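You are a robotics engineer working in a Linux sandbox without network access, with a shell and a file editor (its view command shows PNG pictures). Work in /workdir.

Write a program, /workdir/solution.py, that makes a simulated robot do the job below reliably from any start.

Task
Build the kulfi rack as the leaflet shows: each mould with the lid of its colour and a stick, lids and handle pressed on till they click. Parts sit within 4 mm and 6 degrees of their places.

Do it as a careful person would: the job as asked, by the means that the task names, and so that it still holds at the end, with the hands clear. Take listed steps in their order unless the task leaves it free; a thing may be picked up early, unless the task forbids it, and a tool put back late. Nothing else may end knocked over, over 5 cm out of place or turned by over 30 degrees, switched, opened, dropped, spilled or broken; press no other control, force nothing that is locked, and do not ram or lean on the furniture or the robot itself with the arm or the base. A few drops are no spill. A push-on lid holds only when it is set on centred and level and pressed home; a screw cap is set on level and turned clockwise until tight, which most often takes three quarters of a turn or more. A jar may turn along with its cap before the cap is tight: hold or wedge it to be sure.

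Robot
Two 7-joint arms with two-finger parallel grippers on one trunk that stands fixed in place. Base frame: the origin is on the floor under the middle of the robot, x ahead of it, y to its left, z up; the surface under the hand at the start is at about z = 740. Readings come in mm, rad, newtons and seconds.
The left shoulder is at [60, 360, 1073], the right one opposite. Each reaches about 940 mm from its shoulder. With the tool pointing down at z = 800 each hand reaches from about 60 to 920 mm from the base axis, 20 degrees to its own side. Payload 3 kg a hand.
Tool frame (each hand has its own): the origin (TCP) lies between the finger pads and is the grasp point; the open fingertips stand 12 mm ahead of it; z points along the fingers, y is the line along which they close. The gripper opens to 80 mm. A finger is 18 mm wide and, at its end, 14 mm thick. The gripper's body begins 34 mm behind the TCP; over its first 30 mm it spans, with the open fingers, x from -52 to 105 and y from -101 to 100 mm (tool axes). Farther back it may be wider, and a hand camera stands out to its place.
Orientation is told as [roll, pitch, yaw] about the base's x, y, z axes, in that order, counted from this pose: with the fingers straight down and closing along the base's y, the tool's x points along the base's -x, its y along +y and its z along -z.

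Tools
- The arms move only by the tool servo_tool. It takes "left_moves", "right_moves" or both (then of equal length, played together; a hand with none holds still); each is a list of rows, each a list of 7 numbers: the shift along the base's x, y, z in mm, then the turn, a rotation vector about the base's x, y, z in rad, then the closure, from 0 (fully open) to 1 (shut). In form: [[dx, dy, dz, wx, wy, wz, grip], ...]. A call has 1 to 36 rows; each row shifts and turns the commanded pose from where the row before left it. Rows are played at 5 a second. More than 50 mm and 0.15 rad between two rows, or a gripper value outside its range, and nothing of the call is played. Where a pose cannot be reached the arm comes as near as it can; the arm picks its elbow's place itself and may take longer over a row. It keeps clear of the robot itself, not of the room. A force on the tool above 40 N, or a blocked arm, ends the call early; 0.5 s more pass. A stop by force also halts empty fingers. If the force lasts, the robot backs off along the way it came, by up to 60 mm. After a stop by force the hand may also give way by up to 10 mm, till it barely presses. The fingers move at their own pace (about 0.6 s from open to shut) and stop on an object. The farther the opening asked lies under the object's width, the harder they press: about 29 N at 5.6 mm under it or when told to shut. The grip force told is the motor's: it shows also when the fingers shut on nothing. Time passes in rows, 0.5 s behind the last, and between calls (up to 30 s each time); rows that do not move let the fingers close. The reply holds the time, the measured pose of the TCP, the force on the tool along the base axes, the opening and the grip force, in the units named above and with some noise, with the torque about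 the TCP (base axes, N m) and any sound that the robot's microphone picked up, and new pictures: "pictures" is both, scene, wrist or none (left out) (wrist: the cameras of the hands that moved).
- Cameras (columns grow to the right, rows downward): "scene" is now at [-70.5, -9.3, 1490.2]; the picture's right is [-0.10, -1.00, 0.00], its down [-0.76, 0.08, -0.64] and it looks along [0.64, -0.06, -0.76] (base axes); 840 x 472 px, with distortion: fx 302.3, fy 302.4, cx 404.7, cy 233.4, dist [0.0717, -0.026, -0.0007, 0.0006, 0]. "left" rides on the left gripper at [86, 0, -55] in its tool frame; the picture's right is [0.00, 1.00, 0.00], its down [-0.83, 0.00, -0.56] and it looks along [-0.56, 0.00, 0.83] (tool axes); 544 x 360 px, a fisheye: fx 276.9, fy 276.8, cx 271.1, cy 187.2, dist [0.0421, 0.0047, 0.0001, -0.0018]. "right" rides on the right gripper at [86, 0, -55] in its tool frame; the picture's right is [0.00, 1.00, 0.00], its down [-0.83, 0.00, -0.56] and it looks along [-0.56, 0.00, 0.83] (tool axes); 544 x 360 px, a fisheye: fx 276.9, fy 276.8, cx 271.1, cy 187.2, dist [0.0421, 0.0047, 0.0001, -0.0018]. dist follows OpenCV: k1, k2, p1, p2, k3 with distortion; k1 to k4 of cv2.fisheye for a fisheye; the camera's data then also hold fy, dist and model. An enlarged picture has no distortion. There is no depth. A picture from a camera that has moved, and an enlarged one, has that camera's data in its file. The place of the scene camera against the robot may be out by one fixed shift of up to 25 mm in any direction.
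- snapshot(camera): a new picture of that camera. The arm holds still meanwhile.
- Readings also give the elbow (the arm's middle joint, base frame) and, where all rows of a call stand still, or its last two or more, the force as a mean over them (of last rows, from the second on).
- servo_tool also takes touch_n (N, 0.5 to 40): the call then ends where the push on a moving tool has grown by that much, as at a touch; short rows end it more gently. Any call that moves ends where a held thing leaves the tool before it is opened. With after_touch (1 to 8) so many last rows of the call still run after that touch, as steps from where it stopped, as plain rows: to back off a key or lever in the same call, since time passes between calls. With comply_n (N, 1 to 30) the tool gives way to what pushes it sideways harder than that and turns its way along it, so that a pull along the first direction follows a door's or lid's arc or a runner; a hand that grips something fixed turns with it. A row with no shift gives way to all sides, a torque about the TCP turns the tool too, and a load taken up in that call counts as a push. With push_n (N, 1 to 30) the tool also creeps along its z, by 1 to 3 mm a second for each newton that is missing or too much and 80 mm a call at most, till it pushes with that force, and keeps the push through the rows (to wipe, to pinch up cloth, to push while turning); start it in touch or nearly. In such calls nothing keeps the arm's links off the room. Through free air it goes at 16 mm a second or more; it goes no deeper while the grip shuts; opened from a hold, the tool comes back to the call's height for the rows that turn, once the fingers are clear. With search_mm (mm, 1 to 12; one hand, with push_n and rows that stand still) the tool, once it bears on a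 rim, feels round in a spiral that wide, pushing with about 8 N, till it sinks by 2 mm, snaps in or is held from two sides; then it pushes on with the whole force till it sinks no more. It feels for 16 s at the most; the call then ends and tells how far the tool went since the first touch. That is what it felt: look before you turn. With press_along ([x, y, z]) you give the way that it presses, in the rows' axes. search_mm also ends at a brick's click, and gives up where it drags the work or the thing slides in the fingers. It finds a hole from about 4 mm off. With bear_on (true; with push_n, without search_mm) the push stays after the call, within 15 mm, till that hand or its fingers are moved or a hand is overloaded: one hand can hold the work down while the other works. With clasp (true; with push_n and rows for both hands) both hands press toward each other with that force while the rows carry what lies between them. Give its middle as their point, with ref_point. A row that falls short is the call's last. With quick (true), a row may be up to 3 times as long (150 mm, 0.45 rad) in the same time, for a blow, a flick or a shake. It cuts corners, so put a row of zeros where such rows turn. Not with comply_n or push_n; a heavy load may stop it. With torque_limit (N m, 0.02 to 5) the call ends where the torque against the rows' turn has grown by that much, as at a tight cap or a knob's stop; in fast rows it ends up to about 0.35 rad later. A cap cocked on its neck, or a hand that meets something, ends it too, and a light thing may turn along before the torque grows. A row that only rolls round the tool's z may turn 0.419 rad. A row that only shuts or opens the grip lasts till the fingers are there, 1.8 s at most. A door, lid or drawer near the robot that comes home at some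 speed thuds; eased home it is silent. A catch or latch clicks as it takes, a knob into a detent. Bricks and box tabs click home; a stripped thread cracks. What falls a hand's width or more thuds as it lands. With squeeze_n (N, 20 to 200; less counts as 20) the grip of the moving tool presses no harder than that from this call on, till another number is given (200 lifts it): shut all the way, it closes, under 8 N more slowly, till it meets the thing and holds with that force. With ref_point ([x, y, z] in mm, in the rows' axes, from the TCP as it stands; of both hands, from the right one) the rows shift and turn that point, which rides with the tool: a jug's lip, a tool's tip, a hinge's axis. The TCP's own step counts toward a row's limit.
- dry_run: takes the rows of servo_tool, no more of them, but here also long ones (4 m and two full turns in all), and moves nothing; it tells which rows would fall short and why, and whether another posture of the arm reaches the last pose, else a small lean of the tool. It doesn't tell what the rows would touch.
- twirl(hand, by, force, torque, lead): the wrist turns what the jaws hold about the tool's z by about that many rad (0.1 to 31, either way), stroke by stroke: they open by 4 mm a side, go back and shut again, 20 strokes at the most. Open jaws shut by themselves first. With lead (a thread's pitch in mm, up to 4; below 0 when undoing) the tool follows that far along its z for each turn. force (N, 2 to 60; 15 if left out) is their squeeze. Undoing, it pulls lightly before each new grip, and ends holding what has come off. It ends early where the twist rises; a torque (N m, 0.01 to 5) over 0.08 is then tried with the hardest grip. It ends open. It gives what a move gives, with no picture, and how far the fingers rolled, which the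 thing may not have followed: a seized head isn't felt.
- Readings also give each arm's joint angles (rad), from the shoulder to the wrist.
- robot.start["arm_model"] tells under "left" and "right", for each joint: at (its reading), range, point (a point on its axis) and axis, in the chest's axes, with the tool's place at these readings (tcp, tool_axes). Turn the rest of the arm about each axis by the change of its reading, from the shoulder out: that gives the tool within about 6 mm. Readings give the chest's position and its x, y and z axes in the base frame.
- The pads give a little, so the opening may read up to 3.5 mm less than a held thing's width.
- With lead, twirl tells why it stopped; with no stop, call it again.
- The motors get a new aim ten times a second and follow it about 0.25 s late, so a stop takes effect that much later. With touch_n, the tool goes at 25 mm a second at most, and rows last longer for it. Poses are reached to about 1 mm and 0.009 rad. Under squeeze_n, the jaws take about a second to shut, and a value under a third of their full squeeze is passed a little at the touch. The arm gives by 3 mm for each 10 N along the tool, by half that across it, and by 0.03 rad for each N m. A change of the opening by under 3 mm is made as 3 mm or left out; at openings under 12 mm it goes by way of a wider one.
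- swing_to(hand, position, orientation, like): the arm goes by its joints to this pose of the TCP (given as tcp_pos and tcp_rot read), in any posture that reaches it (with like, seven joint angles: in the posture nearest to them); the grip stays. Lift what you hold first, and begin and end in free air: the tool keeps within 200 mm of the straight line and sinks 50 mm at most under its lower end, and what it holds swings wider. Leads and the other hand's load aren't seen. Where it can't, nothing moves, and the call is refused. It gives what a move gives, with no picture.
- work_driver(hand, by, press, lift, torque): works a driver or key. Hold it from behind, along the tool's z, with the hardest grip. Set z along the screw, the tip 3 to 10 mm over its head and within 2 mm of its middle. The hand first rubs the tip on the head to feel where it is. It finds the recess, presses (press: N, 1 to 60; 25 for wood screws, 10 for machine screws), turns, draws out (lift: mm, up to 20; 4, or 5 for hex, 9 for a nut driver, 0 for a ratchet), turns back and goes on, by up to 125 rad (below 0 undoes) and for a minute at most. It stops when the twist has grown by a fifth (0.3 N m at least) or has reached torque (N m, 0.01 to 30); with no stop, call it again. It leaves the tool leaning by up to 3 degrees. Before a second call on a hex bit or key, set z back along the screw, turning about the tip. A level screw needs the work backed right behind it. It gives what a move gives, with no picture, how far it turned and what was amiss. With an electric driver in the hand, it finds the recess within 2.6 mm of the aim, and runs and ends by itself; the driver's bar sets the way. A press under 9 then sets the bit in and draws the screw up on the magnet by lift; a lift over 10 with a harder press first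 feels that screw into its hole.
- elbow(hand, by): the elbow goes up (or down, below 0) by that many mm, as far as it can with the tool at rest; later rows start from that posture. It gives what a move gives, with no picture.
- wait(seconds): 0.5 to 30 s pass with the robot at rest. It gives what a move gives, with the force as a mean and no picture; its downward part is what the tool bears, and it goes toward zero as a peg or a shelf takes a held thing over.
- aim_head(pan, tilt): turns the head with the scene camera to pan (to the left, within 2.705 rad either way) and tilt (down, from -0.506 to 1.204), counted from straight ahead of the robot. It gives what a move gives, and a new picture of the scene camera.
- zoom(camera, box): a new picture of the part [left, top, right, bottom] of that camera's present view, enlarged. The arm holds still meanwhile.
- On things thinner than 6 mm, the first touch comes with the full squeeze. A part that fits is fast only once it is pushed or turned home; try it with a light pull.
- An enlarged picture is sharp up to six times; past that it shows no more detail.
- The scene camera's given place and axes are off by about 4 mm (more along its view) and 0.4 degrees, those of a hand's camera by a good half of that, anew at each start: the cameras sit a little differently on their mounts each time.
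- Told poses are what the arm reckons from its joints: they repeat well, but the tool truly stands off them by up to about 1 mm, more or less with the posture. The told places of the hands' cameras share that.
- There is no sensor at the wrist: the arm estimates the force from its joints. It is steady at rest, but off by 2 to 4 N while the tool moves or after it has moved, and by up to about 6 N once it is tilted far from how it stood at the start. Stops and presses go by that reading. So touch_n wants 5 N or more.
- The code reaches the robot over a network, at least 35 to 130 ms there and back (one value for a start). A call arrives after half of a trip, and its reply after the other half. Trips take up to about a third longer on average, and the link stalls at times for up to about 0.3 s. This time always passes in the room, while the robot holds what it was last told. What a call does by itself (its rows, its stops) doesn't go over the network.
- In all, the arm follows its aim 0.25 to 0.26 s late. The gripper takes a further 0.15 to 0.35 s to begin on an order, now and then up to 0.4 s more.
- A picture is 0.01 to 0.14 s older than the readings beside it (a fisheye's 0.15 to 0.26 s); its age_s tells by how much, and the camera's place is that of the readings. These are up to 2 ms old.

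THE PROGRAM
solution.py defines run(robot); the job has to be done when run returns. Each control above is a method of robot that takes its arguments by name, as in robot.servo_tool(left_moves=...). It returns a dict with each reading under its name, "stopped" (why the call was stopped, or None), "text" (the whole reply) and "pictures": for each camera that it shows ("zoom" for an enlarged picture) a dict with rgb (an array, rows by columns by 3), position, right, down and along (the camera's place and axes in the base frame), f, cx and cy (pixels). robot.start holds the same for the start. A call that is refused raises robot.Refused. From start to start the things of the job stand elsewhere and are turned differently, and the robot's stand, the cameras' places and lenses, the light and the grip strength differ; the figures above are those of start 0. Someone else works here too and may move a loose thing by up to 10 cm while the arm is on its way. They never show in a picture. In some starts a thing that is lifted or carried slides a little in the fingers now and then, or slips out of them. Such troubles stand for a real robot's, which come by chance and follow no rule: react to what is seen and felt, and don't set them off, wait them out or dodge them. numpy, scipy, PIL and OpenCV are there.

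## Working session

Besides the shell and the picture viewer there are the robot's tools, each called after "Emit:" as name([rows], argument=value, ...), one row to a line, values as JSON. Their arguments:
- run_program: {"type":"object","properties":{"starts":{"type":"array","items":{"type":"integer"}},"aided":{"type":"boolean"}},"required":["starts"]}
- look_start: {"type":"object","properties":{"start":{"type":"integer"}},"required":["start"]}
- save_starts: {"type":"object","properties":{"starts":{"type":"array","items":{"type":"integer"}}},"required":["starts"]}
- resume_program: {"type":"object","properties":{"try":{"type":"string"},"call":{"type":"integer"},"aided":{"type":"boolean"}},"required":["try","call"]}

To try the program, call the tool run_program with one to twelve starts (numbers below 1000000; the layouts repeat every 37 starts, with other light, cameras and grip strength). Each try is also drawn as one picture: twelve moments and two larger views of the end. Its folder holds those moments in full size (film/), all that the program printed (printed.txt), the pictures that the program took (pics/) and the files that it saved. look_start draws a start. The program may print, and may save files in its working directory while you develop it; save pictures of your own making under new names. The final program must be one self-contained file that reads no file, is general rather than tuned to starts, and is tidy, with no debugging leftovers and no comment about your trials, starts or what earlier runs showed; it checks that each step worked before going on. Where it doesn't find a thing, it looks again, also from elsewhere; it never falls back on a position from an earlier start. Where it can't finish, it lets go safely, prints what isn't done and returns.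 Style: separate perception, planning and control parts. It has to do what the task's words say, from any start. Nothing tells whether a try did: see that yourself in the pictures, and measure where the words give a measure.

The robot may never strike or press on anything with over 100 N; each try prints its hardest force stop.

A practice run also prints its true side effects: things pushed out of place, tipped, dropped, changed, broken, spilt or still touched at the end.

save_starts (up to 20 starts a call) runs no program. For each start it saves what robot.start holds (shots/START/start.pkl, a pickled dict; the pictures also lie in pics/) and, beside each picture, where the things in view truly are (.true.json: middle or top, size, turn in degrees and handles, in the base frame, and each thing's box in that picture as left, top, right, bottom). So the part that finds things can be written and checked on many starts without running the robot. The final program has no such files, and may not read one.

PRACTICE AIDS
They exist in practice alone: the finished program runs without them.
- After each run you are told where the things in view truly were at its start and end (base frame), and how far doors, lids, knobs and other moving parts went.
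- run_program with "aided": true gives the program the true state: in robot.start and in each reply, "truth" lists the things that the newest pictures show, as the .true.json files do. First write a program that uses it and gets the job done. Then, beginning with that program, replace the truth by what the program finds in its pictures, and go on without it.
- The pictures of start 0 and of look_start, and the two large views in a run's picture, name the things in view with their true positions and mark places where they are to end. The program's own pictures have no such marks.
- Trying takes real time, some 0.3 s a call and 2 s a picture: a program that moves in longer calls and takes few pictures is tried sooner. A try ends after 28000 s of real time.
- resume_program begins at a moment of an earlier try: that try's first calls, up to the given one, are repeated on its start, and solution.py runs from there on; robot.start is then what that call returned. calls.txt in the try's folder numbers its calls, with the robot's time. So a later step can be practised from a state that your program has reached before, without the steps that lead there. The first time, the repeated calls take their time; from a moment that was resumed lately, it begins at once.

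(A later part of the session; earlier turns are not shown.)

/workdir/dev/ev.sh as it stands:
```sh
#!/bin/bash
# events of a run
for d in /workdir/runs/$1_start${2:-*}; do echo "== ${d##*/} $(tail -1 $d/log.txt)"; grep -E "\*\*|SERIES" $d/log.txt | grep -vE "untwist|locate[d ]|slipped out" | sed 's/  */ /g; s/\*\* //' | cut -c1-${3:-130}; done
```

Emit:
run_program(starts=[33,2,4,24,17,0,12,28], aided=true)

```text
start 33: the program ran to its end; ended at 866 s after 358 calls; force stops 0; side effects: none; picture: runs/045_start33/film.png
truly, at the start (base frame, mm): kulfi rack base middle [665.0, 29.0, 753.0], turned -86.0 degrees; rack post middle [710.0, -171.0, 782.0], turned -92.0 degrees; rack post middle [707.0, -243.0, 782.0], turned -92.0 degrees; holed deck middle [522.0, 35.0, 762.0], turned -90.0 degrees; orange kulfi mould middle [687.0, 259.0, 782.0], turned 73.0 degrees; bamboo stick middle [750.0, -155.0, 810.0], turned -92.0 degrees; green kulfi mould middle [655.0, 345.0, 782.0], turned 7.0 degrees; bamboo stick middle [749.0, -191.0, 810.0], turned -92.0 degrees; pink kulfi mould middle [532.0, 299.0, 782.0], turned -94.0 degrees; bamboo stick middle [748.0, -226.0, 810.0], turned -92.0 degrees; purple kulfi mould middle [598.0, 235.0, 782.0], turned 94.0 degrees; bamboo stick middle [746.0, -263.0, 810.0], turned -92.0 degrees; orange mould lid middle [635.0, -252.0, 749.0], turned 73.0 degrees; green mould lid middle [511.0, -156.0, 749.0], turned 115.0 degrees; pink mould lid middle [866.0, -156.0, 749.0], turned -154.0 degrees; purple mould lid middle [607.0, -165.0, 749.0], turned -90.0 degrees
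truly, at the end (base frame, mm): kulfi rack base middle [665.0, 29.0, 753.0], turned -86.0 degrees; rack post middle [658.0, 151.0, 784.0], turned -174.0 degrees; rack post middle [673.0, -92.0, 784.0], turned 126.0 degrees; holed deck middle [522.0, 35.0, 762.0], turned -90.0 degrees; orange kulfi mould middle [687.0, 259.0, 782.0], turned 73.0 degrees; bamboo stick middle [750.0, -155.0, 810.0], turned -92.0 degrees; green kulfi mould middle [655.0, 345.0, 782.0], turned 7.0 degrees; bamboo stick middle [749.0, -191.0, 810.0], turned -92.0 degrees; pink kulfi mould middle [532.0, 299.0, 782.0], turned -94.0 degrees; bamboo stick middle [748.0, -226.0, 810.0], turned -92.0 degrees; purple kulfi mould middle [598.0, 235.0, 782.0], turned 94.0 degrees; bamboo stick middle [746.0, -262.0, 810.0], turned -92.0 degrees; orange mould lid middle [635.0, -252.0, 749.0], turned 73.0 degrees; green mould lid middle [511.0, -156.0, 749.0], turned 115.0 degrees; pink mould lid middle [866.0, -156.0, 749.0], turned -154.0 degrees; purple mould lid middle [607.0, -165.0, 749.0], turned -90.0 degrees

start 2: the program ran to its end; ended at 500 s after 226 calls; force stops 0; side effects: none; picture: runs/045_start2/film.png
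truly, at the start (base frame, mm): kulfi rack base middle [702.0, 68.0, 753.0], turned -136.0 degrees; rack post middle [638.0, -142.0, 782.0], turned -148.0 degrees; rack post middle [577.0, -181.0, 782.0], turned -148.0 degrees; holed deck middle [586.0, 162.0, 762.0], turned -135.0 degrees; orange kulfi mould middle [816.0, 249.0, 782.0], turned -162.0 degrees; bamboo stick middle [675.0, -166.0, 810.0], turned -148.0 degrees; green kulfi mould middle [867.0, 310.0, 782.0], turned -9.0 degrees; bamboo stick middle [644.0, -186.0, 810.0], turned -148.0 degrees; pink kulfi mould middle [754.0, 315.0, 782.0], turned 54.0 degrees; bamboo stick middle [614.0, -205.0, 810.0], turned -148.0 degrees; purple kulfi mould middle [872.0, 203.0, 782.0], turned 14.0 degrees; bamboo stick middle [583.0, -224.0, 810.0], turned -148.0 degrees; orange mould lid middle [412.0, -72.0, 749.0], turned 168.0 degrees; green mould lid middle [487.0, -15.0, 749.0], turned -89.0 degrees; pink mould lid middle [485.0, -136.0, 749.0], turned -103.0 degrees; purple mould lid middle [555.0, -74.0, 749.0], turned -134.0 degrees
truly, at the end (base frame, mm): kulfi rack base middle [702.0, 68.0, 753.0], turned -136.0 degrees; rack post middle [614.0, -16.0, 784.0], turned -71.0 degrees; rack post middle [791.0, 153.0, 784.0], turned -53.0 degrees; holed deck middle [586.0, 162.0, 762.0], turned -135.0 degrees; orange kulfi mould middle [816.0, 249.0, 782.0], turned -162.0 degrees; bamboo stick middle [674.0, -167.0, 810.0], turned -147.0 degrees; green kulfi mould middle [867.0, 310.0, 782.0], turned -9.0 degrees; bamboo stick middle [643.0, -186.0, 810.0], turned -147.0 degrees; pink kulfi mould middle [754.0, 315.0, 782.0], turned 54.0 degrees; bamboo stick middle [613.0, -205.0, 810.0], turned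 -147.0 degrees; purple kulfi mould middle [872.0, 203.0, 782.0], turned 14.0 degrees; bamboo stick middle [583.0, -225.0, 810.0], turned -147.0 degrees; orange mould lid middle [412.0, -72.0, 749.0], turned 168.0 degrees; green mould lid middle [487.0, -15.0, 749.0], turned -89.0 degrees; pink mould lid middle [485.0, -136.0, 749.0], turned -103.0 degrees; purple mould lid middle [555.0, -74.0, 749.0], turned -134.0 degrees

start 4: the program ran to its end; ended at 574 s after 237 calls; force stops 0; side effects: none; picture: runs/045_start4/film.png
truly, at the start (base frame, mm): kulfi rack base middle [692.0, -147.0, 753.0], turned -129.0 degrees; rack post middle [517.0, -279.0, 782.0], turned -129.0 degrees; rack post middle [471.0, -335.0, 782.0], turned -129.0 degrees; holed deck middle [557.0, -46.0, 762.0], turned -123.0 degrees; orange kulfi mould middle [717.0, 85.0, 782.0], turned 68.0 degrees; bamboo stick middle [559.0, -291.0, 810.0], turned -129.0 degrees; green kulfi mould middle [740.0, 238.0, 782.0], turned -166.0 degrees; bamboo stick middle [536.0, -319.0, 810.0], turned -129.0 degrees; pink kulfi mould middle [801.0, 192.0, 782.0], turned -15.0 degrees; bamboo stick middle [514.0, -347.0, 810.0], turned -129.0 degrees; purple kulfi mould middle [890.0, 79.0, 782.0], turned -150.0 degrees; bamboo stick middle [491.0, -374.0, 810.0], turned -129.0 degrees; orange mould lid middle [747.0, -359.0, 749.0], turned -79.0 degrees; green mould lid middle [595.0, -424.0, 749.0], turned 162.0 degrees; pink mould lid middle [374.0, -311.0, 749.0], turned -49.0 degrees; purple mould lid middle [446.0, -196.0, 749.0], turned 52.0 degrees
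truly, at the end (base frame, mm): kulfi rack base middle [692.0, -147.0, 753.0], turned -129.0 degrees; rack post middle [770.0, -53.0, 784.0], turned -32.0 degrees; rack post middle [615.0, -242.0, 784.0], turned 72.0 degrees; holed deck middle [557.0, -46.0, 762.0], turned -123.0 degrees; orange kulfi mould middle [717.0, 85.0, 782.0], turned 68.0 degrees; bamboo stick middle [559.0, -291.0, 810.0], turned -129.0 degrees; green kulfi mould middle [740.0, 238.0, 782.0], turned -166.0 degrees; bamboo stick middle [536.0, -319.0, 810.0], turned -129.0 degrees; pink kulfi mould middle [801.0, 192.0, 782.0], turned -15.0 degrees; bamboo stick middle [513.0, -347.0, 810.0], turned -129.0 degrees; purple kulfi mould middle [890.0, 79.0, 782.0], turned -150.0 degrees; bamboo stick middle [490.0, -375.0, 810.0], turned -129.0 degrees; orange mould lid middle [747.0, -359.0, 749.0], turned -79.0 degrees; green mould lid middle [595.0, -424.0, 749.0], turned 162.0 degrees; pink mould lid middle [374.0, -311.0, 749.0], turned -49.0 degrees; purple mould lid middle [446.0, -196.0, 749.0], turned 52.0 degrees

start 24: the program ran to its end; ended at 1257 s after 538 calls; force stops 0; side effects: none; picture: runs/045_start24/film.png
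truly, at the start (base frame, mm): kulfi rack base middle [645.0, -88.0, 753.0], turned -135.0 degrees; rack post middle [520.0, -268.0, 782.0], turned -138.0 degrees; rack post middle [466.0, -317.0, 782.0], turned -138.0 degrees; holed deck middle [529.0, 8.0, 762.0], turned -128.0 degrees; orange kulfi mould middle [644.0, 159.0, 782.0], turned -28.0 degrees; bamboo stick middle [560.0, -286.0, 810.0], turned -138.0 degrees; green kulfi mould middle [799.0, 60.0, 782.0], turned 106.0 degrees; bamboo stick middle [533.0, -310.0, 810.0], turned -138.0 degrees; pink kulfi mould middle [743.0, 127.0, 782.0], turned -176.0 degrees; bamboo stick middle [507.0, -334.0, 810.0], turned -138.0 degrees; purple kulfi mould middle [730.0, 219.0, 782.0], turned -80.0 degrees; bamboo stick middle [480.0, -358.0, 810.0], turned -138.0 degrees; orange mould lid middle [429.0, -213.0, 749.0], turned -13.0 degrees; green mould lid middle [352.0, -149.0, 749.0], turned 104.0 degrees; pink mould lid middle [382.0, -285.0, 749.0], turned -31.0 degrees; purple mould lid middle [595.0, -346.0, 749.0], turned 146.0 degrees
truly, at the end (base frame, mm): kulfi rack base middle [645.0, -88.0, 753.0], turned -135.0 degrees; rack post middle [732.0, -2.0, 784.0], turned -58.0 degrees; rack post middle [559.0, -174.0, 784.0], turned -83.0 degrees; holed deck middle [529.0, 8.0, 762.0], turned -128.0 degrees; orange kulfi mould middle [644.0, 159.0, 782.0], turned -28.0 degrees; bamboo stick middle [560.0, -287.0, 810.0], turned -138.0 degrees; green kulfi mould middle [799.0, 60.0, 782.0], turned 106.0 degrees; bamboo stick middle [534.0, -312.0, 811.0], turned -159.0 degrees; pink kulfi mould middle [743.0, 127.0, 782.0], turned -176.0 degrees; bamboo stick middle [756.0, -55.0, 751.0], turned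 76.0 degrees; purple kulfi mould middle [730.0, 219.0, 782.0], turned -80.0 degrees; bamboo stick middle [480.0, -359.0, 810.0], turned -138.0 degrees; orange mould lid middle [429.0, -213.0, 749.0], turned -13.0 degrees; green mould lid middle [352.0, -149.0, 749.0], turned 104.0 degrees; pink mould lid middle [382.0, -285.0, 749.0], turned -31.0 degrees; purple mould lid middle [595.0, -346.0, 749.0], turned 146.0 degrees

start 17: the program ran to its end; ended at 778 s after 312 calls; force stops 0; side effects: none; picture: runs/045_start17/film.png
truly, at the start (base frame, mm): kulfi rack base middle [649.0, 6.0, 753.0], turned -132.0 degrees; rack post middle [515.0, -196.0, 782.0], turned -138.0 degrees; rack post middle [462.0, -244.0, 782.0], turned -138.0 degrees; holed deck middle [532.0, 96.0, 762.0], turned -137.0 degrees; orange kulfi mould middle [823.0, 148.0, 782.0], turned 132.0 degrees; bamboo stick middle [555.0, -214.0, 810.0], turned -138.0 degrees; green kulfi mould middle [755.0, 227.0, 782.0], turned -21.0 degrees; bamboo stick middle [529.0, -238.0, 810.0], turned -138.0 degrees; pink kulfi mould middle [817.0, 265.0, 782.0], turned 159.0 degrees; bamboo stick middle [502.0, -262.0, 810.0], turned -138.0 degrees; purple kulfi mould middle [696.0, 275.0, 782.0], turned 71.0 degrees; bamboo stick middle [475.0, -286.0, 810.0], turned -138.0 degrees; orange mould lid middle [639.0, -305.0, 749.0], turned 64.0 degrees; green mould lid middle [363.0, -96.0, 749.0], turned -138.0 degrees; pink mould lid middle [412.0, -189.0, 749.0], turned -137.0 degrees; purple mould lid middle [470.0, -126.0, 749.0], turned -104.0 degrees
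truly, at the end (base frame, mm): kulfi rack base middle [649.0, 6.0, 753.0], turned -132.0 degrees; rack post middle [568.0, -84.0, 784.0], turned -30.0 degrees; rack post middle [731.0, 97.0, 784.0], turned -76.0 degrees; holed deck middle [532.0, 96.0, 762.0], turned -137.0 degrees; orange kulfi mould middle [823.0, 148.0, 782.0], turned 132.0 degrees; bamboo stick middle [555.0, -214.0, 810.0], turned -138.0 degrees; green kulfi mould middle [755.0, 227.0, 782.0], turned -21.0 degrees; bamboo stick middle [529.0, -238.0, 810.0], turned -138.0 degrees; pink kulfi mould middle [817.0, 265.0, 782.0], turned 159.0 degrees; bamboo stick middle [502.0, -262.0, 810.0], turned -138.0 degrees; purple kulfi mould middle [696.0, 275.0, 782.0], turned 71.0 degrees; bamboo stick middle [475.0, -286.0, 810.0], turned -138.0 degrees; orange mould lid middle [639.0, -305.0, 749.0], turned 64.0 degrees; green mould lid middle [363.0, -96.0, 749.0], turned -138.0 degrees; pink mould lid middle [412.0, -189.0, 749.0], turned -137.0 degrees; purple mould lid middle [470.0, -126.0, 749.0], turned -104.0 degrees

start 0: the program ran to its end; ended at 1311 s after 644 calls; force stops 0; side effects: ku post0 on the floor; picture: runs/045_start0/film.png
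truly, at the start (base frame, mm): kulfi rack base middle [643.0, -99.0, 753.0], turned -135.0 degrees; rack post middle [553.0, -315.0, 782.0], turned -142.0 degrees; rack post middle [497.0, -360.0, 782.0], turned -142.0 degrees; holed deck middle [517.0, 25.0, 762.0], turned -135.0 degrees; orange kulfi mould middle [815.0, 12.0, 782.0], turned 180.0 degrees; bamboo stick middle [592.0, -336.0, 810.0], turned -142.0 degrees; green kulfi mould middle [726.0, 112.0, 782.0], turned -127.0 degrees; bamboo stick middle [564.0, -358.0, 810.0], turned -142.0 degrees; pink kulfi mould middle [823.0, 127.0, 782.0], turned -154.0 degrees; bamboo stick middle [536.0, -380.0, 810.0], turned -142.0 degrees; purple kulfi mould middle [753.0, 233.0, 782.0], turned 120.0 degrees; bamboo stick middle [507.0, -403.0, 810.0], turned -142.0 degrees; orange mould lid middle [361.0, -203.0, 749.0], turned -171.0 degrees; green mould lid middle [385.0, -112.0, 749.0], turned -136.0 degrees; pink mould lid middle [447.0, -296.0, 749.0], turned 147.0 degrees; purple mould lid middle [484.0, -215.0, 749.0], turned -67.0 degrees
truly, at the end (base frame, mm): kulfi rack base middle [643.0, -99.0, 753.0], turned -135.0 degrees; rack post middle [519.0, -149.0, 9.0], turned -20.0 degrees; rack post middle [730.0, -13.0, 784.0], turned -37.0 degrees; holed deck middle [517.0, 25.0, 762.0], turned -135.0 degrees; orange kulfi mould middle [815.0, 12.0, 782.0], turned 180.0 degrees; bamboo stick middle [593.0, -336.0, 810.0], turned -142.0 degrees; green kulfi mould middle [726.0, 112.0, 782.0], turned -127.0 degrees; bamboo stick middle [564.0, -358.0, 810.0], turned -142.0 degrees; pink kulfi mould middle [823.0, 127.0, 782.0], turned -154.0 degrees; bamboo stick middle [536.0, -380.0, 810.0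], turned -142.0 degrees; purple kulfi mould middle [753.0, 233.0, 782.0], turned 120.0 degrees; bamboo stick middle [508.0, -402.0, 811.0], turned -142.0 degrees; orange mould lid middle [361.0, -203.0, 749.0], turned -171.0 degrees; green mould lid middle [385.0, -112.0, 749.0], turned -136.0 degrees; pink mould lid middle [447.0, -296.0, 749.0], turned 147.0 degrees; purple mould lid middle [484.0, -215.0, 749.0], turned -67.0 degrees

start 12: the program ran to its end; ended at 1194 s after 486 calls; force stops 0; side effects: none; picture: runs/045_start12/film.png
truly, at the start (base frame, mm): kulfi rack base middle [690.0, -72.0, 753.0], turned -130.0 degrees; rack post middle [532.0, -234.0, 782.0], turned -136.0 degrees; rack post middle [480.0, -284.0, 782.0], turned -136.0 degrees; holed deck middle [565.0, 52.0, 762.0], turned -141.0 degrees; orange kulfi mould middle [702.0, 183.0, 782.0], turned -79.0 degrees; bamboo stick middle [572.0, -250.0, 810.0], turned -136.0 degrees; green kulfi mould middle [814.0, 91.0, 782.0], turned 173.0 degrees; bamboo stick middle [546.0, -275.0, 810.0], turned -136.0 degrees; pink kulfi mould middle [886.0, 145.0, 782.0], turned 104.0 degrees; bamboo stick middle [520.0, -300.0, 810.0], turned -136.0 degrees; purple kulfi mould middle [816.0, 207.0, 782.0], turned -149.0 degrees; bamboo stick middle [494.0, -325.0, 810.0], turned -136.0 degrees; orange mould lid middle [363.0, -179.0, 749.0], turned -30.0 degrees; green mould lid middle [501.0, -163.0, 749.0], turned 75.0 degrees; pink mould lid middle [420.0, -243.0, 749.0], turned -129.0 degrees; purple mould lid middle [624.0, -313.0, 749.0], turned 31.0 degrees
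truly, at the end (base frame, mm): kulfi rack base middle [690.0, -72.0, 753.0], turned -130.0 degrees; rack post middle [612.0, -166.0, 784.0], turned -10.0 degrees; rack post middle [768.0, 21.0, 784.0], turned -161.0 degrees; holed deck middle [565.0, 52.0, 762.0], turned -141.0 degrees; orange kulfi mould middle [702.0, 183.0, 782.0], turned -79.0 degrees; bamboo stick middle [572.0, -250.0, 810.0], turned -136.0 degrees; green kulfi mould middle [814.0, 91.0, 782.0], turned 173.0 degrees; bamboo stick middle [546.0, -275.0, 810.0], turned -136.0 degrees; pink kulfi mould middle [886.0, 145.0, 782.0], turned 104.0 degrees; bamboo stick middle [522.0, -301.0, 811.0], turned -144.0 degrees; purple kulfi mould middle [816.0, 207.0, 782.0], turned -149.0 degrees; bamboo stick middle [494.0, -325.0, 810.0], turned -136.0 degrees; orange mould lid middle [363.0, -179.0, 749.0], turned -30.0 degrees; green mould lid middle [501.0, -163.0, 749.0], turned 75.0 degrees; pink mould lid middle [420.0, -243.0, 749.0], turned -129.0 degrees; purple mould lid middle [624.0, -313.0, 749.0], turned 31.0 degrees

start 28: the program ran to its end; ended at 1427 s after 554 calls; force stops 0; side effects: none; picture: runs/045_start28/film.png
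truly, at the start (base frame, mm): kulfi rack base middle [596.0, 76.0, 753.0], turned 113.0 degrees; rack post middle [581.0, -172.0, 782.0], turned -108.0 degrees; rack post middle [558.0, -241.0, 782.0], turned -108.0 degrees; holed deck middle [404.0, 21.0, 762.0], turned -87.0 degrees; orange kulfi mould middle [646.0, 308.0, 782.0], turned -168.0 degrees; bamboo stick middle [624.0, -168.0, 810.0], turned -108.0 degrees; green kulfi mould middle [383.0, 299.0, 782.0], turned -59.0 degrees; bamboo stick middle [613.0, -202.0, 810.0], turned -108.0 degrees; pink kulfi mould middle [563.0, 327.0, 782.0], turned -60.0 degrees; bamboo stick middle [602.0, -236.0, 810.0], turned -108.0 degrees; purple kulfi mould middle [482.0, 346.0, 782.0], turned -123.0 degrees; bamboo stick middle [590.0, -270.0, 810.0], turned -108.0 degrees; orange mould lid middle [484.0, -279.0, 749.0], turned -84.0 degrees; green mould lid middle [459.0, -185.0, 749.0], turned 1.0 degrees; pink mould lid middle [794.0, -198.0, 749.0], turned -102.0 degrees; purple mould lid middle [710.0, -217.0, 749.0], turned -123.0 degrees
truly, at the end (base frame, mm): kulfi rack base middle [596.0, 76.0, 753.0], turned 113.0 degrees; rack post middle [643.0, -36.0, 784.0], turned 152.0 degrees; rack post middle [549.0, 189.0, 784.0], turned 11.0 degrees; holed deck middle [404.0, 21.0, 762.0], turned -87.0 degrees; orange kulfi mould middle [646.0, 308.0, 782.0], turned -168.0 degrees; bamboo stick middle [625.0, -168.0, 811.0], turned -78.0 degrees; green kulfi mould middle [383.0, 299.0, 782.0], turned -59.0 degrees; bamboo stick middle [613.0, -202.0, 810.0], turned -108.0 degrees; pink kulfi mould middle [563.0, 327.0, 782.0], turned -60.0 degrees; bamboo stick middle [602.0, -236.0, 810.0], turned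 -108.0 degrees; purple kulfi mould middle [482.0, 346.0, 782.0], turned -123.0 degrees; bamboo stick middle [590.0, -270.0, 810.0], turned -108.0 degrees; orange mould lid middle [484.0, -279.0, 749.0], turned -84.0 degrees; green mould lid middle [459.0, -185.0, 749.0], turned 1.0 degrees; pink mould lid middle [794.0, -198.0, 749.0], turned -102.0 degrees; purple mould lid middle [710.0, -217.0, 749.0], turned -123.0 degrees
```

```bash
cd /workdir; dev/ev.sh 045 "*" 120 | grep -v "SERIES\|STROKE"
```

```text
== 045_start0  1311 real 1368 s
 189 DROPPED post [ -7 87 124]
 204 LANDED post True [ 12 114 9] lean 90 dir 359 leaf 7 TRUE [ 12 114 9] 90
 274 RECOVERED in 85 s
 302 DROPPED post [ 67 103 124]
 321 LANDED post True [69 90 8] lean 90 dir 358 leaf 28 TRUE [68 91 9] 90
 321 TAKE right post w68 r+0:52
 338 STEP HANDOVER
 403 right post: the right arm falls short of its goal
 403 PUT BACK
 863 LANDED post False [175 -82 143] lean 19 dir 295 leaf 197 TRUE [-121 0 44] 0
 1295 LANDED post False [175 -82 143] lean 19 dir 295 leaf 197 TRUE [-121 0 44] 0
 1304 right post: no part can be brought there
 1306 right post: no part can be brought there
 1306 Giving up: the next step can't be done
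 1311 Not done: right post
== 045_start12  1194 real 1327 s
 187 DROPPED post [ 91 76 125]
 206 LANDED post True [149 81 8] lean 90 dir 9 leaf 10 TRUE [149 81 8] 90
 269 RECOVERED in 82 s
 300 DROPPED post [-39 39 124]
 322 LANDED post True [-54 59 11] lean 81 dir 292 leaf 34 TRUE [-54 58 11] 82
 332 STEP RAKE post [770.5 -67.6 751.2] r+0:0
 366 post: the stick met something on the way to the post
 400 LANDED post True [-55 59 11] lean 81 dir 293 leaf 33 TRUE [-55 58 11] 82
 463 LANDED post True [-39 60 11] lean 81 dir 276 leaf 32 TRUE [-39 60 11] 82
 486 TAKE right post w18 r+84:50
 504 STEP HANDOVER
 591 right post: FORCED FAILURE (no put_down)
 591 PUT BACK
 632 LANDED post True [-39 60 11] lean 81 dir 276 leaf 33 TRUE [-39 59 11] 82
 632 TAKE right post w18 r+84:58
 647 STEP HANDOVER
 734 right post: FORCED FAILURE
 734 PUT DOWN [788.7 -99.2 746.5] lean 81
 757 TAKE right post w18 r+84:65
 798 STEP HANDOVER
 915 RECOVERED in 615 s
 937 DROPPED post [-21 79 124]
 966 LANDED post True [-67 63 10] lean 82 dir 249 leaf 30 TRUE [-68 63 11] 82
 978 STEP RAKE post [780.2 -62.1 750.6] r+0:0
 1041 LANDED post True [-71 62 11] lean 82 dir 253 leaf 30 TRUE [-71 62 11] 82
 1086 LANDED stick True [282 18 70] lean 2 dir 123 leaf 72 TRUE [282 17 71] 2
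 1086 TAKE left post w18 r+56:68 ASIDE [407.3 -87.1 740. ]
 1128 PUT DOWN [407.3 -87.1 740. ] lean 0
 1186 RECOVERED in 250 s
 1194 The rack is built.
== 045_start17   778 real 902 s
 188 DROPPED post [102 31 124]
 207 LANDED post True [77 79 9] lean 90 dir 98 leaf 37 TRUE [76 79 9] 90
 279 RECOVERED in 91 s
 309 DROPPED post [-29 57 124]
 346 LANDED post True [-28 80 9] lean 90 dir 97 leaf 47 TRUE [-27 80 9] 90
 353 TAKE right post w18 l-98:30
 370 STEP HANDOVER
 426 right post: FORCED FAILURE (no put_down)
 426 PUT BACK
 466 LANDED post True [-29 79 8] lean 90 dir 97 leaf 48 TRUE [-29 79 9] 90
 475 TAKE right post w18 r-98:31
 493 STEP HANDOVER
 576 RECOVERED in 267 s
 594 DROPPED post [ 82 46 124]
 614 LANDED post True [ 70 108 9] lean 90 dir 174 leaf 8 TRUE [ 70 108 9] 90
 655 TAKE left post w68 r+0:73
 671 STEP HANDOVER
 770 RECOVERED in 176 s
 778 The rack is built.
== 045_start2   500 real 640 s
 188 DROPPED post [ 38 50 124]
 211 LANDED post True [ 5 55 9] lean 90 dir 177 leaf 52 TRUE [ 4 56 9] 90
 276 RECOVERED in 88 s
 292 drop failed the left arm falls short of its goal
 292 PUT DOWN [712.9 2.7 749. ] lean 90
 307 TAKE right post w68 l+0:56
 318 STEP HANDOVER
 409 RECOVERED in 103 s
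 444 DROPPED post [-109 56 124]
 459 LANDED post True [-87 65 34] lean 0 dir 152 leaf 45 TRUE [-87 65 34] 0
 492 RECOVERED in 49 s
 500 The rack is built.
== 045_start24  1257 real 1445 s
 214 DROPPED post [ 99 58 125]
 238 LANDED post True [110 70 33] lean 0 dir 178 leaf 56 TRUE [109 70 34] 0
 278 RECOVERED in 64 s
 301 DROPPED post [-73 87 124]
 322 LANDED post True [-117 57 8] lean 90 dir 179 leaf 60 TRUE [-118 57 9] 90
 329 STEP RAKE post [768. -44.3 748.4] r+0:0
 425 LANDED post True [-42 52 8] lean 90 dir 183 leaf 68 TRUE [-43 52 9] 90
 449 LANDED stick True [-104 59 11] lean 96 dir 140 leaf 57 TRUE [-104 59 9] 97
 457 STEP RAKE post [711.4 -94.3 748.6] r+0:0
 530 LANDED post True [-88 52 8] lean 90 dir 183 leaf 66 TRUE [-90 52 9] 90
 587 TAKE right post w68 l+0:65
 614 right post: the fingers met something on the way to the post
 634 LANDED post True [-88 52 9] lean 87 dir 183 leaf 66 TRUE [-87 53 9] 90
 634 TAKE right post w68 l+0:70
 678 right post: the fingers closed to 0 mm, not on the post
 696 LANDED post True [-89 84 8] lean 90 dir 133 leaf 33 TRUE [-88 85 9] 90
 772 LANDED stick True [-103 63 10] lean 82 dir 299 leaf 54 TRUE [-100 56 11] 98
 772 STEP RAKE post [767.7 -83.9 748.7] r+0:0
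 842 LANDED post True [-62 86 9] lean 90 dir 110 leaf 32 TRUE [-61 87 9] 90
 869 TAKE right post w18 r-98:34
 885 STEP HANDOVER
 971 RECOVERED in 670 s
 1002 DROPPED post [ 0 24 124]
 1019 LANDED post True [ 6 88 8] lean 90 dir 89 leaf 34 TRUE [ 6 88 9] 90
 1026 TAKE left post w12 r-84:16
 1043 STEP HANDOVER
 1097 left post: FORCED FAILURE (no put_down)
 1097 PUT BACK
 1139 LANDED post True [ 3 87 9] lean 90 dir 89 leaf 34 TRUE [ 2 87 9] 90
 1139 TAKE left post w12 r-98:17
 1160 STEP HANDOVER
 1249 RECOVERED in 247 s
 1257 The rack is built.
== 045_start28  1427 real 1627 s
 189 DROPPED post [ 50 79 124]
 210 LANDED post True [-24 91 8] lean 90 dir 225 leaf 32 TRUE [-24 91 9] 90
 254 RECOVERED in 66 s
 254 drop failed no plan
 282 STEP RAKE post [670. 134.2 748.4] l-14:3
 349 LANDED post True [-36 100 8] lean 90 dir 208 leaf 27 TRUE [-36 100 8] 90
 435 LANDED post True [-29 86 8] lean 90 dir 208 leaf 38 TRUE [-28 85 8] 90
 483 LANDED post True [-32 93 8] lean 90 dir 208 leaf 33 TRUE [-32 92 8] 90
 566 LANDED post True [-22 73 8] lean 90 dir 208 leaf 46 TRUE [-21 73 9] 90
 619 LANDED post True [-34 97 9] lean 90 dir 208 leaf 30 TRUE [-33 96 9] 90
 677 LANDED post True [-22 75 8] lean 90 dir 210 leaf 45 TRUE [-22 75 9] 90
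 705 TAKE right post w18 l-70:55
 726 STEP HANDOVER
 783 right post: FORCED FAILURE (no put_down)
 783 PUT BACK
 833 LANDED post True [-20 74 9] lean 89 dir 210 leaf 46 TRUE [-20 73 9] 90
 842 TAKE right post w18 r-70:60
 861 STEP HANDOVER
 919 right post: FORCED FAILURE
 919 PUT DOWN [683.3 103.4 748.7] lean 89
 981 TAKE right post w18 l-70:64
 1003 STEP HANDOVER
 1088 RECOVERED in 833 s
 1117 DROPPED post [ 94 61 145]
 1174 LANDED post True [125 54 9] lean 90 dir 334 leaf 9 TRUE [126 53 9] 90
 1185 STEP RAKE post [693.5 -17.9 748.7] r+0:0
 1268 LANDED post True [40 91 9] lean 90 dir 337 leaf 8 TRUE [41 90 9] 90
 1287 TAKE left post w68 r+0:61
 1333 STEP HANDOVER
 1420 RECOVERED in 304 s
 1427 The rack is built.
== 045_start33   866 real 1024 s
 182 LANDED holder True [241 48 24] lean 0 dir 52 leaf 43
 205 DROPPED post [ 6 51 133]
 221 LANDED post True [-7 52 34] lean 0 dir 71 leaf 55 TRUE [-7 53 34] 0
 275 RECOVERED in 70 s
 305 DROPPED post [ -6 94 123]
 344 LANDED post True [35 60 9] lean 90 dir 14 leaf 44 TRUE [36 60 9] 90
 387 TAKE right post w68 l+0:86 ASIDE [ 564.4 -218.8 740. ]
 403 STEP HANDOVER
 473 right post: FORCED FAILURE (no put_down)
 473 PUT BACK
 516 LANDED post True [34 59 9] lean 90 dir 14 leaf 45 TRUE [35 59 9] 90
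 516 TAKE right post w68 l+0:89 ASIDE [ 564.4 -218.8 740. ]
 557 STEP HANDOVER
 609 right post: FORCED FAILURE
 609 PUT DOWN [716. 31.3 749.5] lean 90
 622 PUT DOWN [731.5 47.2 748.9] lean 90
 637 TAKE right post w68 l+0:65 ASIDE [ 564.4 -218.8 740. ]
 675 STEP HANDOVER
 733 PUT DOWN [ 564.4 -218.8 740. ] lean 0
 794 RECOVERED in 489 s
 820 drop failed the left arm falls short of its goal
 820 PUT DOWN [657. 151.3 750.5] lean 0
 859 RECOVERED in 25 s
 866 The rack is built.
== 045_start4   574 real 667 s
 207 DROPPED post [-77 74 124]
 225 LANDED post True [-75 71 32] lean 0 dir 131 leaf 31 TRUE [-76 71 34] 0
 271 RECOVERED in 64 s
 324 LANDED post True [286 -53 43] lean 0 dir 189 leaf 113 TRUE [285 -53 43] 0
 378 RECOVERED in 89 s
 408 DROPPED post [ 68 43 124]
 424 LANDED post True [54 21 19] lean 90 dir 257 leaf 66 TRUE [53 21 19] 90
 424 TAKE left post w12 r+84:42
 445 STEP HANDOVER
 566 RECOVERED in 158 s
 574 The rack is built.
```

```bash
cd /workdir; awk '$1>=321 && $1<=450' runs/045_start0/log.txt | grep -v "find post\|guess" | cut -c1-330 | head -60
```

```text
  321    #142 r 16  [ 618.7 -210.8  975.1] [ 0.   0.2 -0.2] F [-0.5  1.4  0.3] gap 80.0
  321  fit134 fitted post q0.72 d [-0.  0. -0.] lean 90.0 dyaw -0.0 ERR [-0.2  0.1 -0.2] tilt 90
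  321  fit135 fitted post q0.72 d [ 0.   0.1 -0.1] lean 90.3 dyaw 174.6 ERR [-0.1  0.1 -0.3] tilt 90
  321  fit136 fitted post q0.58 d [ 0. -0.  0.] lean 90.0 dyaw -0.1 ERR [ 1.9  2.  -0.2] tilt 90
  321 ** located post True [ 658.8 -210.9  748.4] lean 90
  321 ** LANDED post True [69 90  8] lean 90 dir 358 leaf 28 TRUE [68 91  9] 90
  321 ** TAKE right post w68 r+0:52
  321 STEP right post r+0:52 [ 658.8 -210.9  748.4]
  330    #145 r 14  [ 658.6 -211.1  814.2] [  0.1  -7.7 -46.9] F [-0.1  0.8  0.8] gap 80.0
  330  fit137 sight post q0.76 d [ 0.3 -0.5 -0. ] lean 90.0 dyaw 0.3 ERR [ 0.1 -0.4 -0.2] tilt 90
  332    #147 r 4  [ 659.6 -212.   778.2] [ -0.1  -7.6 -46.3] F [ 0.2 -0.3 -1.3] gap 80.0
  333    #148 r 5 {'touch_n': 10} [ 659.2 -211.2  754.4] [ -0.1  -7.6 -46.3] F [0.  1.  1.1] gap 80.0
  334    #149 r 2  [ 659.2 -211.4  754.5] [ -0.1  -7.6 -46.3] F [0. 1. 1.] gap 80.0
  336    #150 r 3  [ 659.2 -211.3  754.5] [ -0.1  -7.6 -46.8] F [-0.4  0.   1.3] gap 67.3
  338    #151 r 7  [ 659.7 -211.2  802.4] [ -0.1  -7.6 -46.8] F [-0.1  0.6 -0.6] gap 67.3
  338 ** STEP HANDOVER
  338 ** untwist right [  1.8  35.3  12.6 113.  -27.2  31.3  82. ]
  341    #152 r 14  [ 659.4 -211.3 1129.9] [  0.   -7.5 -46.8] F [ 0.   2.3 -1.4] gap 67.3
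  344    #153 r 9  [ 449.3 -219.9 1140.1] [  0.   -7.5 -46.8] F [-0.6  0.7  0.5] gap 67.3
  346    #154 swing_to
  346  fit138 measure_hold post q0.90 d [-0.5  1.3  0.3] lean 90.0 dyaw 0.3 ERR [-0.8  1.2 -0.2] tilt 90
  346  fit139 measure_hold post q0.90 d [-0.6  1.3  0.4] lean 90.0 dyaw 0.5 ERR [-0.9  1.2 -0.2] tilt 90
  357    #158 r 36  [ 462.3  -29.4 1177.7] [-72.7   8.9  97.1] F [-0.8  0.6 -0.7] gap 67.3
  360    #159 r 14  [ 464.1    6.1 1184.4] [-85.8   9.4 113.2] F [-1.3  0.9 -2.2] gap 67.3
  361    #160 r 2  [ 464.1    6.1 1184.2] [-86.1   8.9 113.2] F [-1.2  0.3 -2.7] gap 67.3
  362    #161 r 2  [ 464.3    5.2 1184.7] [-86.1   8.9 113.2] F [-1.6  1.3  1. ] gap 67.3
  370    #162 l 36  [ 519.6   33.7 1225.9] [-18.2  56.6  -0.4] F [-0.5  1.3  0.3] gap 35.7
  371    #163 l 4  [ 522.2   27.3 1223. ] [-18.7  57.4  -0.9] F [-0.6  2.   0.8] gap 35.7
  375    #164 l 14 {'touch_n': 10} [ 470.1    7.8 1188.9] [-18.7  57.4  -0.9] F [0.7 0.1 2. ] gap 35.7
  376    #165 l 2  [ 470.2    7.8 1189. ] [-18.7  57.4  -0.9] F [0.8 0.  2. ] gap 35.7
  378    #166 l 9  [ 521.9   27.8 1222.8] [-18.7  57.4  -0.9] F [-1.5 -0.5  0.3] gap 35.7
  383    #168 l 22  [ 360.4  460.  1400.5] [-0.2  0.   0.4] F [-0.3 -0.2  0.3] gap 35.7
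  383 ** untwist right [   9.1  -24.1   33.5  139.2 -140.6   26.1   59.4]
  384    #169 r 2  [ 464.5    5.1 1184.6] [-86.1   8.9 113.2] F [-2.3  1.4 -1. ] gap 67.3
  392    #170 r 36  [ 457.9  -98.3 1164.2] [-86.2   9.1 -52. ] F [-2.4  0.2  0. ] gap 67.3
  396    #171 r 36  [ 452.5 -157.  1152.4] [ -85.8    9.2 -146.5] F [-0.5  0.6  0.3] gap 67.3 right hand out of reach, approached as far as the arm can: row 14 (row 14: joint 7 at its end (1 is at the shoulder); short by 4.0 mm and 0.105 rad)
  398    #172 r 5  [ 451.1 -157.5 1150.7] [ -85.3    9.9 -148.2] F [-0.1 -0.6  0.4] gap 67.3
  400    #173 r 36  [ 448.6 -159.2 1151.4] [ -83.8   10.4 -149.2] F [-0.1  0.7  1.1] gap 67.3 right hand out of reach, approached as far as the arm can: row 7 (row 7: joint 7 at its end (1 is at the shoulder); short by 4.0 mm and 0.035 rad)
  401    #174 r 36  [ 448.9 -159.9 1151. ] [ -83.8   10.4 -149.2] F [-0.4 -0.2  0.2] gap 67.3 right hand out of reach, approached as far as the arm can: row 1 (row 1: joint 7 at its end (1 is at the shoulder); short by 8.0 mm and 0.087 rad)
  403    #175 r 6  [ 446.8 -162.1 1150.3] [ -84.2   10.9 -150.6] F [ 0.1 -1.1  0.3] gap 67.3
  403 ** right post: the right arm falls short of its goal
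  403 ** PUT BACK
  409    #176 r 36  [ 449.5 -164.8 1124.7] [ -80.    10.7 -156.1] F [0.6 0.7 0.8] gap 67.3 right hand out of reach, approached as far as the arm can: row 21 (row 21: joint 7 at its end (1 is at the shoulder); short by 3.0 mm and 0.052 rad)
  410    #177 r 36  [ 449.4 -165.1 1124.9] [ -80.1   10.8 -156.1] F [-0.1  1.   0.7] gap 67.3 right hand out of reach, approached as far as the arm can: row 1 (row 1: joint 7 at its end (1 is at the shoulder); short by 5.0 mm and 0.087 rad)
  414    #178 r 18  [ 462.3 -168.7 1104.3] [ -81.8   15.3 -172.1] F [-1.5  0.2 -0.4] gap 67.3
  422    #179 r 36 {'touch_n': 8} [ 462.1 -169.4  925. ] [ -81.7   15.4 -172.1] F [-1.  -1.2  1.1] gap 67.3
  426    #180 r 36 {'touch_n': 8} [ 460.6 -168.8  884.4] [ -81.5   16.3 -172.3] F [-0.9  0.9  0.2] gap 67.3 the right wrist leant on something, up to 43 N hardest press of base, trunk or arm so far: 42 N stopped in row 13 (right hand): the arm was blocked (hand on something outside)
  427    #181 r 3  [ 460.5 -168.9  884.5] [ -81.5   16.4 -172.3] F [-0.9  0.9  0.6] gap 80.0 hardest press of base, trunk or arm so far: 42 N
  435    #182 r 36  [ 461.  -168.2  996.8] [-81.3  16.3  -6.9] F [-3.7  1.1  1.1] gap 80.0 heard: thud, thud hardest press of base, trunk or arm so far: 42 N
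  443    #183 r 36  [ 457.8 -164.1 1121.3] [-81.6  16.7 176.1] F [-0.3 -0.7 -0.9] gap 80.0 hardest press of base, trunk or arm so far: 42 N
  444    #184 r 5  [ 456.3 -161.1 1121.6] [-82.1  16.7 176.5] F [-0.1  0.7  0.8] gap 80.0 hardest press of base, trunk or arm so far: 42 N
  444 ** locate post [ 461.7 -163.1  882.7]
  447    #185 wait hardest press of base, trunk or arm so far: 42 N
  447 ** untwist right [ 105.9  -71.3  -87.5  126.2 -163.3  -32.7  -21.7]
  449    #186 r 2  [ 455.8 -160.6 1130. ] [-82.1  16.7 176.5] F [-0.8  1.4  0.2] gap 80.0 hardest press of base, trunk or arm so far: 42 N
  450    #187 r 4  [ 455.8 -160.6 1130. ] [-82.1  16.7 176.5] F [-0.8  1.4  0.2] gap 80.0 right hand out of reach, approached as far as the arm can: row 1 (row 1: joint 5, 6 at its end (1 is at the shoulder); short by 16.0 mm and 0.0 rad) hardest press of base, trunk or arm so far: 42 N
```

```bash
cd /workdir; awk '$1>=420 && $1<=452' runs/045_start24/log.txt | grep -v "find \|guess" | cut -c1-250 | head -20; echo; awk '$1>=1040 && $1<=1087' runs/045_start12/log.txt | grep -v "find \|guess" | cut -c1-250 | head -30; grep -c MARGIN runs/045*/log.txt
```

```text
  421    #187 r 9  [ 690.4 -130.   975.1] [ 0.  -0.3 60.1] F [0.  0.3 2.8] gap 79.7
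  421  fit154 inspect post q0.71 d [1.2 0.6 0. ] lean 90.0 dyaw 1.4 ERR [-0.2 -0.4 -0.1] tilt 90
  425    #190 r 16  [ 731.6 -129.3  974.8] [  0.1   0.  119.7] F [0.7 1.3 2.5] gap 79.7
  425  fit155 fitted post q0.67 d [-0.   0.1  0.1] lean 90.0 dyaw -0.0 ERR [-0.2 -0.3 -0. ] tilt 90
  425  fit156 fitted post q0.68 d [-0.   0.   0.4] lean 90.0 dyaw 137.4 ERR [-0.2 -0.4  0.2] tilt 90
  425  fit157 fitted post q0.51 d [-0.1 -0.   0. ] lean 90.0 dyaw 0.9 ERR [-2.2 -2.4 -0. ] tilt 90
  425 ** located post True [711.8 -94.3 748.6] lean 90
  425 ** LANDED post True [-42  52   8] lean 90 dir 183 leaf 68 TRUE [-43  52   9] 90
  425  fit158 sight base q0.71 d [ 0.1 -0.2  0.1] lean 0.2 dyaw -0.1 ERR [ 0.3 -0.2  0.1] tilt 0
  425 ** locate stick [701.  -25.5 995.1]
  430    #193 wait
  434    #195 r 12  [694.4 -65.4 975.3] [ 0.  -0.2 80.3] F [ 2.  -2.2  2.7] gap 79.7
  441    #198 r 8  [734.8 -88.1 975.2] [ 0.  -0.1 59.8] F [-0.3  1.7  2.8] gap 79.7
  441  fit172 inspect stick q0.71 d [5.8 0.  0. ] lean 90.0 dyaw -0.6 ERR [-0.7  2.2 -6.5] tilt 97
  445    #201 r 16  [720.8 -53.9 975. ] [0.  0.  0.1] F [0.6 0.8 1.4] gap 79.7
  449    #204 r 16  [739.8 -19.1 975. ] [ -0.2  -0.1 -60. ] F [-0.2 -0.1  1.4] gap 79.7
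  449  fit173 fitted stick q0.46 d [ 0.2 -2.8  0. ] lean 90.0 dyaw 2.9 ERR [-0.4 -0.6 -6.5] tilt 97
  449  fit174 fitted stick q0.54 d [-0.1 -2.4  9.1] lean 96.4 dyaw 1.3 ERR [-0.8 -0.2  2.6] tilt 97
  449 ** located stick True [760.2 -56.2 751.6] lean 96
  449 ** LANDED stick True [-104   59   11] lean 96 dir 140 leaf 57 TRUE [-104   59    9] 97

 1041    #419 r 22  [ 764.1 -171.3 1049.9] [ 0.  -0.1 79.8] F [-0.3 -1.1 -0.1] gap 5.0
 1041  fit257 fitted post q0.51 d [ 0.2 -0.1 -0. ] lean 90.0 dyaw 0.0 ERR [ 2.1 -0.4 -2.2] tilt 82
 1041  fit258 fitted post q0.63 d [-1.2  0.2  2.9] lean 82.3 dyaw 1.6 ERR [ 0.8 -0.2  0.8] tilt 82
 1041  fit259 fitted post q0.45 d [ 0.  0. -0.] lean 97.7 dyaw 0.2 ERR [ 2.4 -2.5  0.4] tilt 82
 1041 ** located post True [782.8 -58.1 751.4] lean 82
 1041 ** LANDED post True [-71  62  11] lean 82 dir 253 leaf 30 TRUE [-71  62  11] 82
 1048    #422 r 23  [ 519.5 -300.4  934.6] [ 0.2  0.2 81.4] F [-1.6  0.   1.5] gap 5.0
 1048  fit260 measure_hold stick q0.62 d [-0.5  0.   0. ] lean 0.3 dyaw -0.0 ERR [0.7 0.5 0.4] tilt 0
 1048  fit261 measure_hold stick q0.62 d [ 0.5 -0.1  0.5] lean 0.4 dyaw -0.0 ERR [0.6 0.1 0.8] tilt 0
 1048  fit262 sight holder q0.59 d [ 0.3 -0.2 -0.1] lean 0.1 dyaw 0.1
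 1051    #424 r 4  [ 520.1 -300.8  905.3] [ 0.2  0.2 81.4] F [-0.7 -1.  -0.2] gap 5.0
 1054    #425 r 9 {'touch_n': 6} [ 520.2 -300.4  887.9] [ 0.2  0.2 81.4] F [-1.6  0.   1.3] gap 5.0
 1055    #426 r 4 {'touch_n': 9} [ 520.3 -300.2  871.9] [ 0.2  0.2 81.4] F [-1.3 -1.1  1.3] gap 5.0
 1057    #427 r 6 {'touch_n': 9} [ 520.5 -300.5  864.8] [ 0.2  0.2 81.4] F [-1.9 -1.   1.5] gap 5.0 stopped in row 6 (right hand): TOUCH
 1058    #428 r 2  [ 520.6 -300.4  864.8] [ 0.2  0.2 81.4] F [-1.9 -0.8  1. ] gap 5.0
 1060    #429 r 3  [ 520.6 -300.4  864.8] [ 0.2  0.2 81.4] F [-1.6 -0.8  0.9] gap 21.8
 1061    #430 r 5  [ 520.4 -300.4  894.1] [ 0.2  0.2 81.4] F [ 0.3 -0.8 -0.2] gap 21.8
 1062    #431 r 3  [ 520.3 -300.4  910.2] [ 0.2  0.2 81.4] F [-1.  -1.9 -0.9] gap 21.8
 1062  fit263 sees_in_place stick q0.22 d [-0.  -2.3 -0.4] lean 1.4 dyaw 0.0 ERR [-1.2 -2.1 -0.9] tilt 2
 1062 ** locate stick [ 520.9 -300.8  810.5]
 1065    #433 wait
 1069    #435 r 12  [ 489.9 -327.1  975. ] [-0.3 -0.1 40.3] F [-0.1 -1.6  0.5] gap 79.9
 1075    #438 r 4  [ 493.5 -327.2  974.7] [-0.1  0.1 40. ] F [-0.3 -0.7  1. ] gap 79.9
 1075  fit276 inspect stick q0.80 d [-0.   0.8  0. ] lean 1.6 dyaw 0.0 ERR [ 1.5  0.9 -0.5] tilt 2
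 1079    #441 r 16  [ 530.3 -339.2  975.4] [ -0.3   0.2 100. ] F [-0.4  0.6  0.4] gap 79.9
 1086    #444 r 29  [ 486.1 -286.9  974.8] [ -0.2  -0.1 -19.8] F [-0.1 -1.   1.4] gap 79.9
 1086  fit277 fitted stick q0.72 d [-0.8 -0.9  0.1] lean 2.0 dyaw -0.0 ERR [ 0.6  0.  -0.4] tilt 2
 1086  fit278 fitted stick q0.73 d [-0.9 -0.9  0.2] lean 2.0 dyaw 0.2 ERR [ 0.6 -0.1 -0.3] tilt 2
 1086  fit279 fitted stick q0.74 d [-0.9 -0.9  0.2] lean 2.0 dyaw -0.0 ERR [ 0.6 -0.1 -0.3] tilt 2
 1086 ** located stick True [ 522.6 -301.   810.6] lean 2
runs/045_start0/log.txt:0
runs/045_start12/log.txt:0
runs/045_start17/log.txt:0
runs/045_start2/log.txt:0
runs/045_start24/log.txt:0
runs/045_start28/log.txt:0
runs/045_start33/log.txt:0
runs/045_start4/log.txt:0
```

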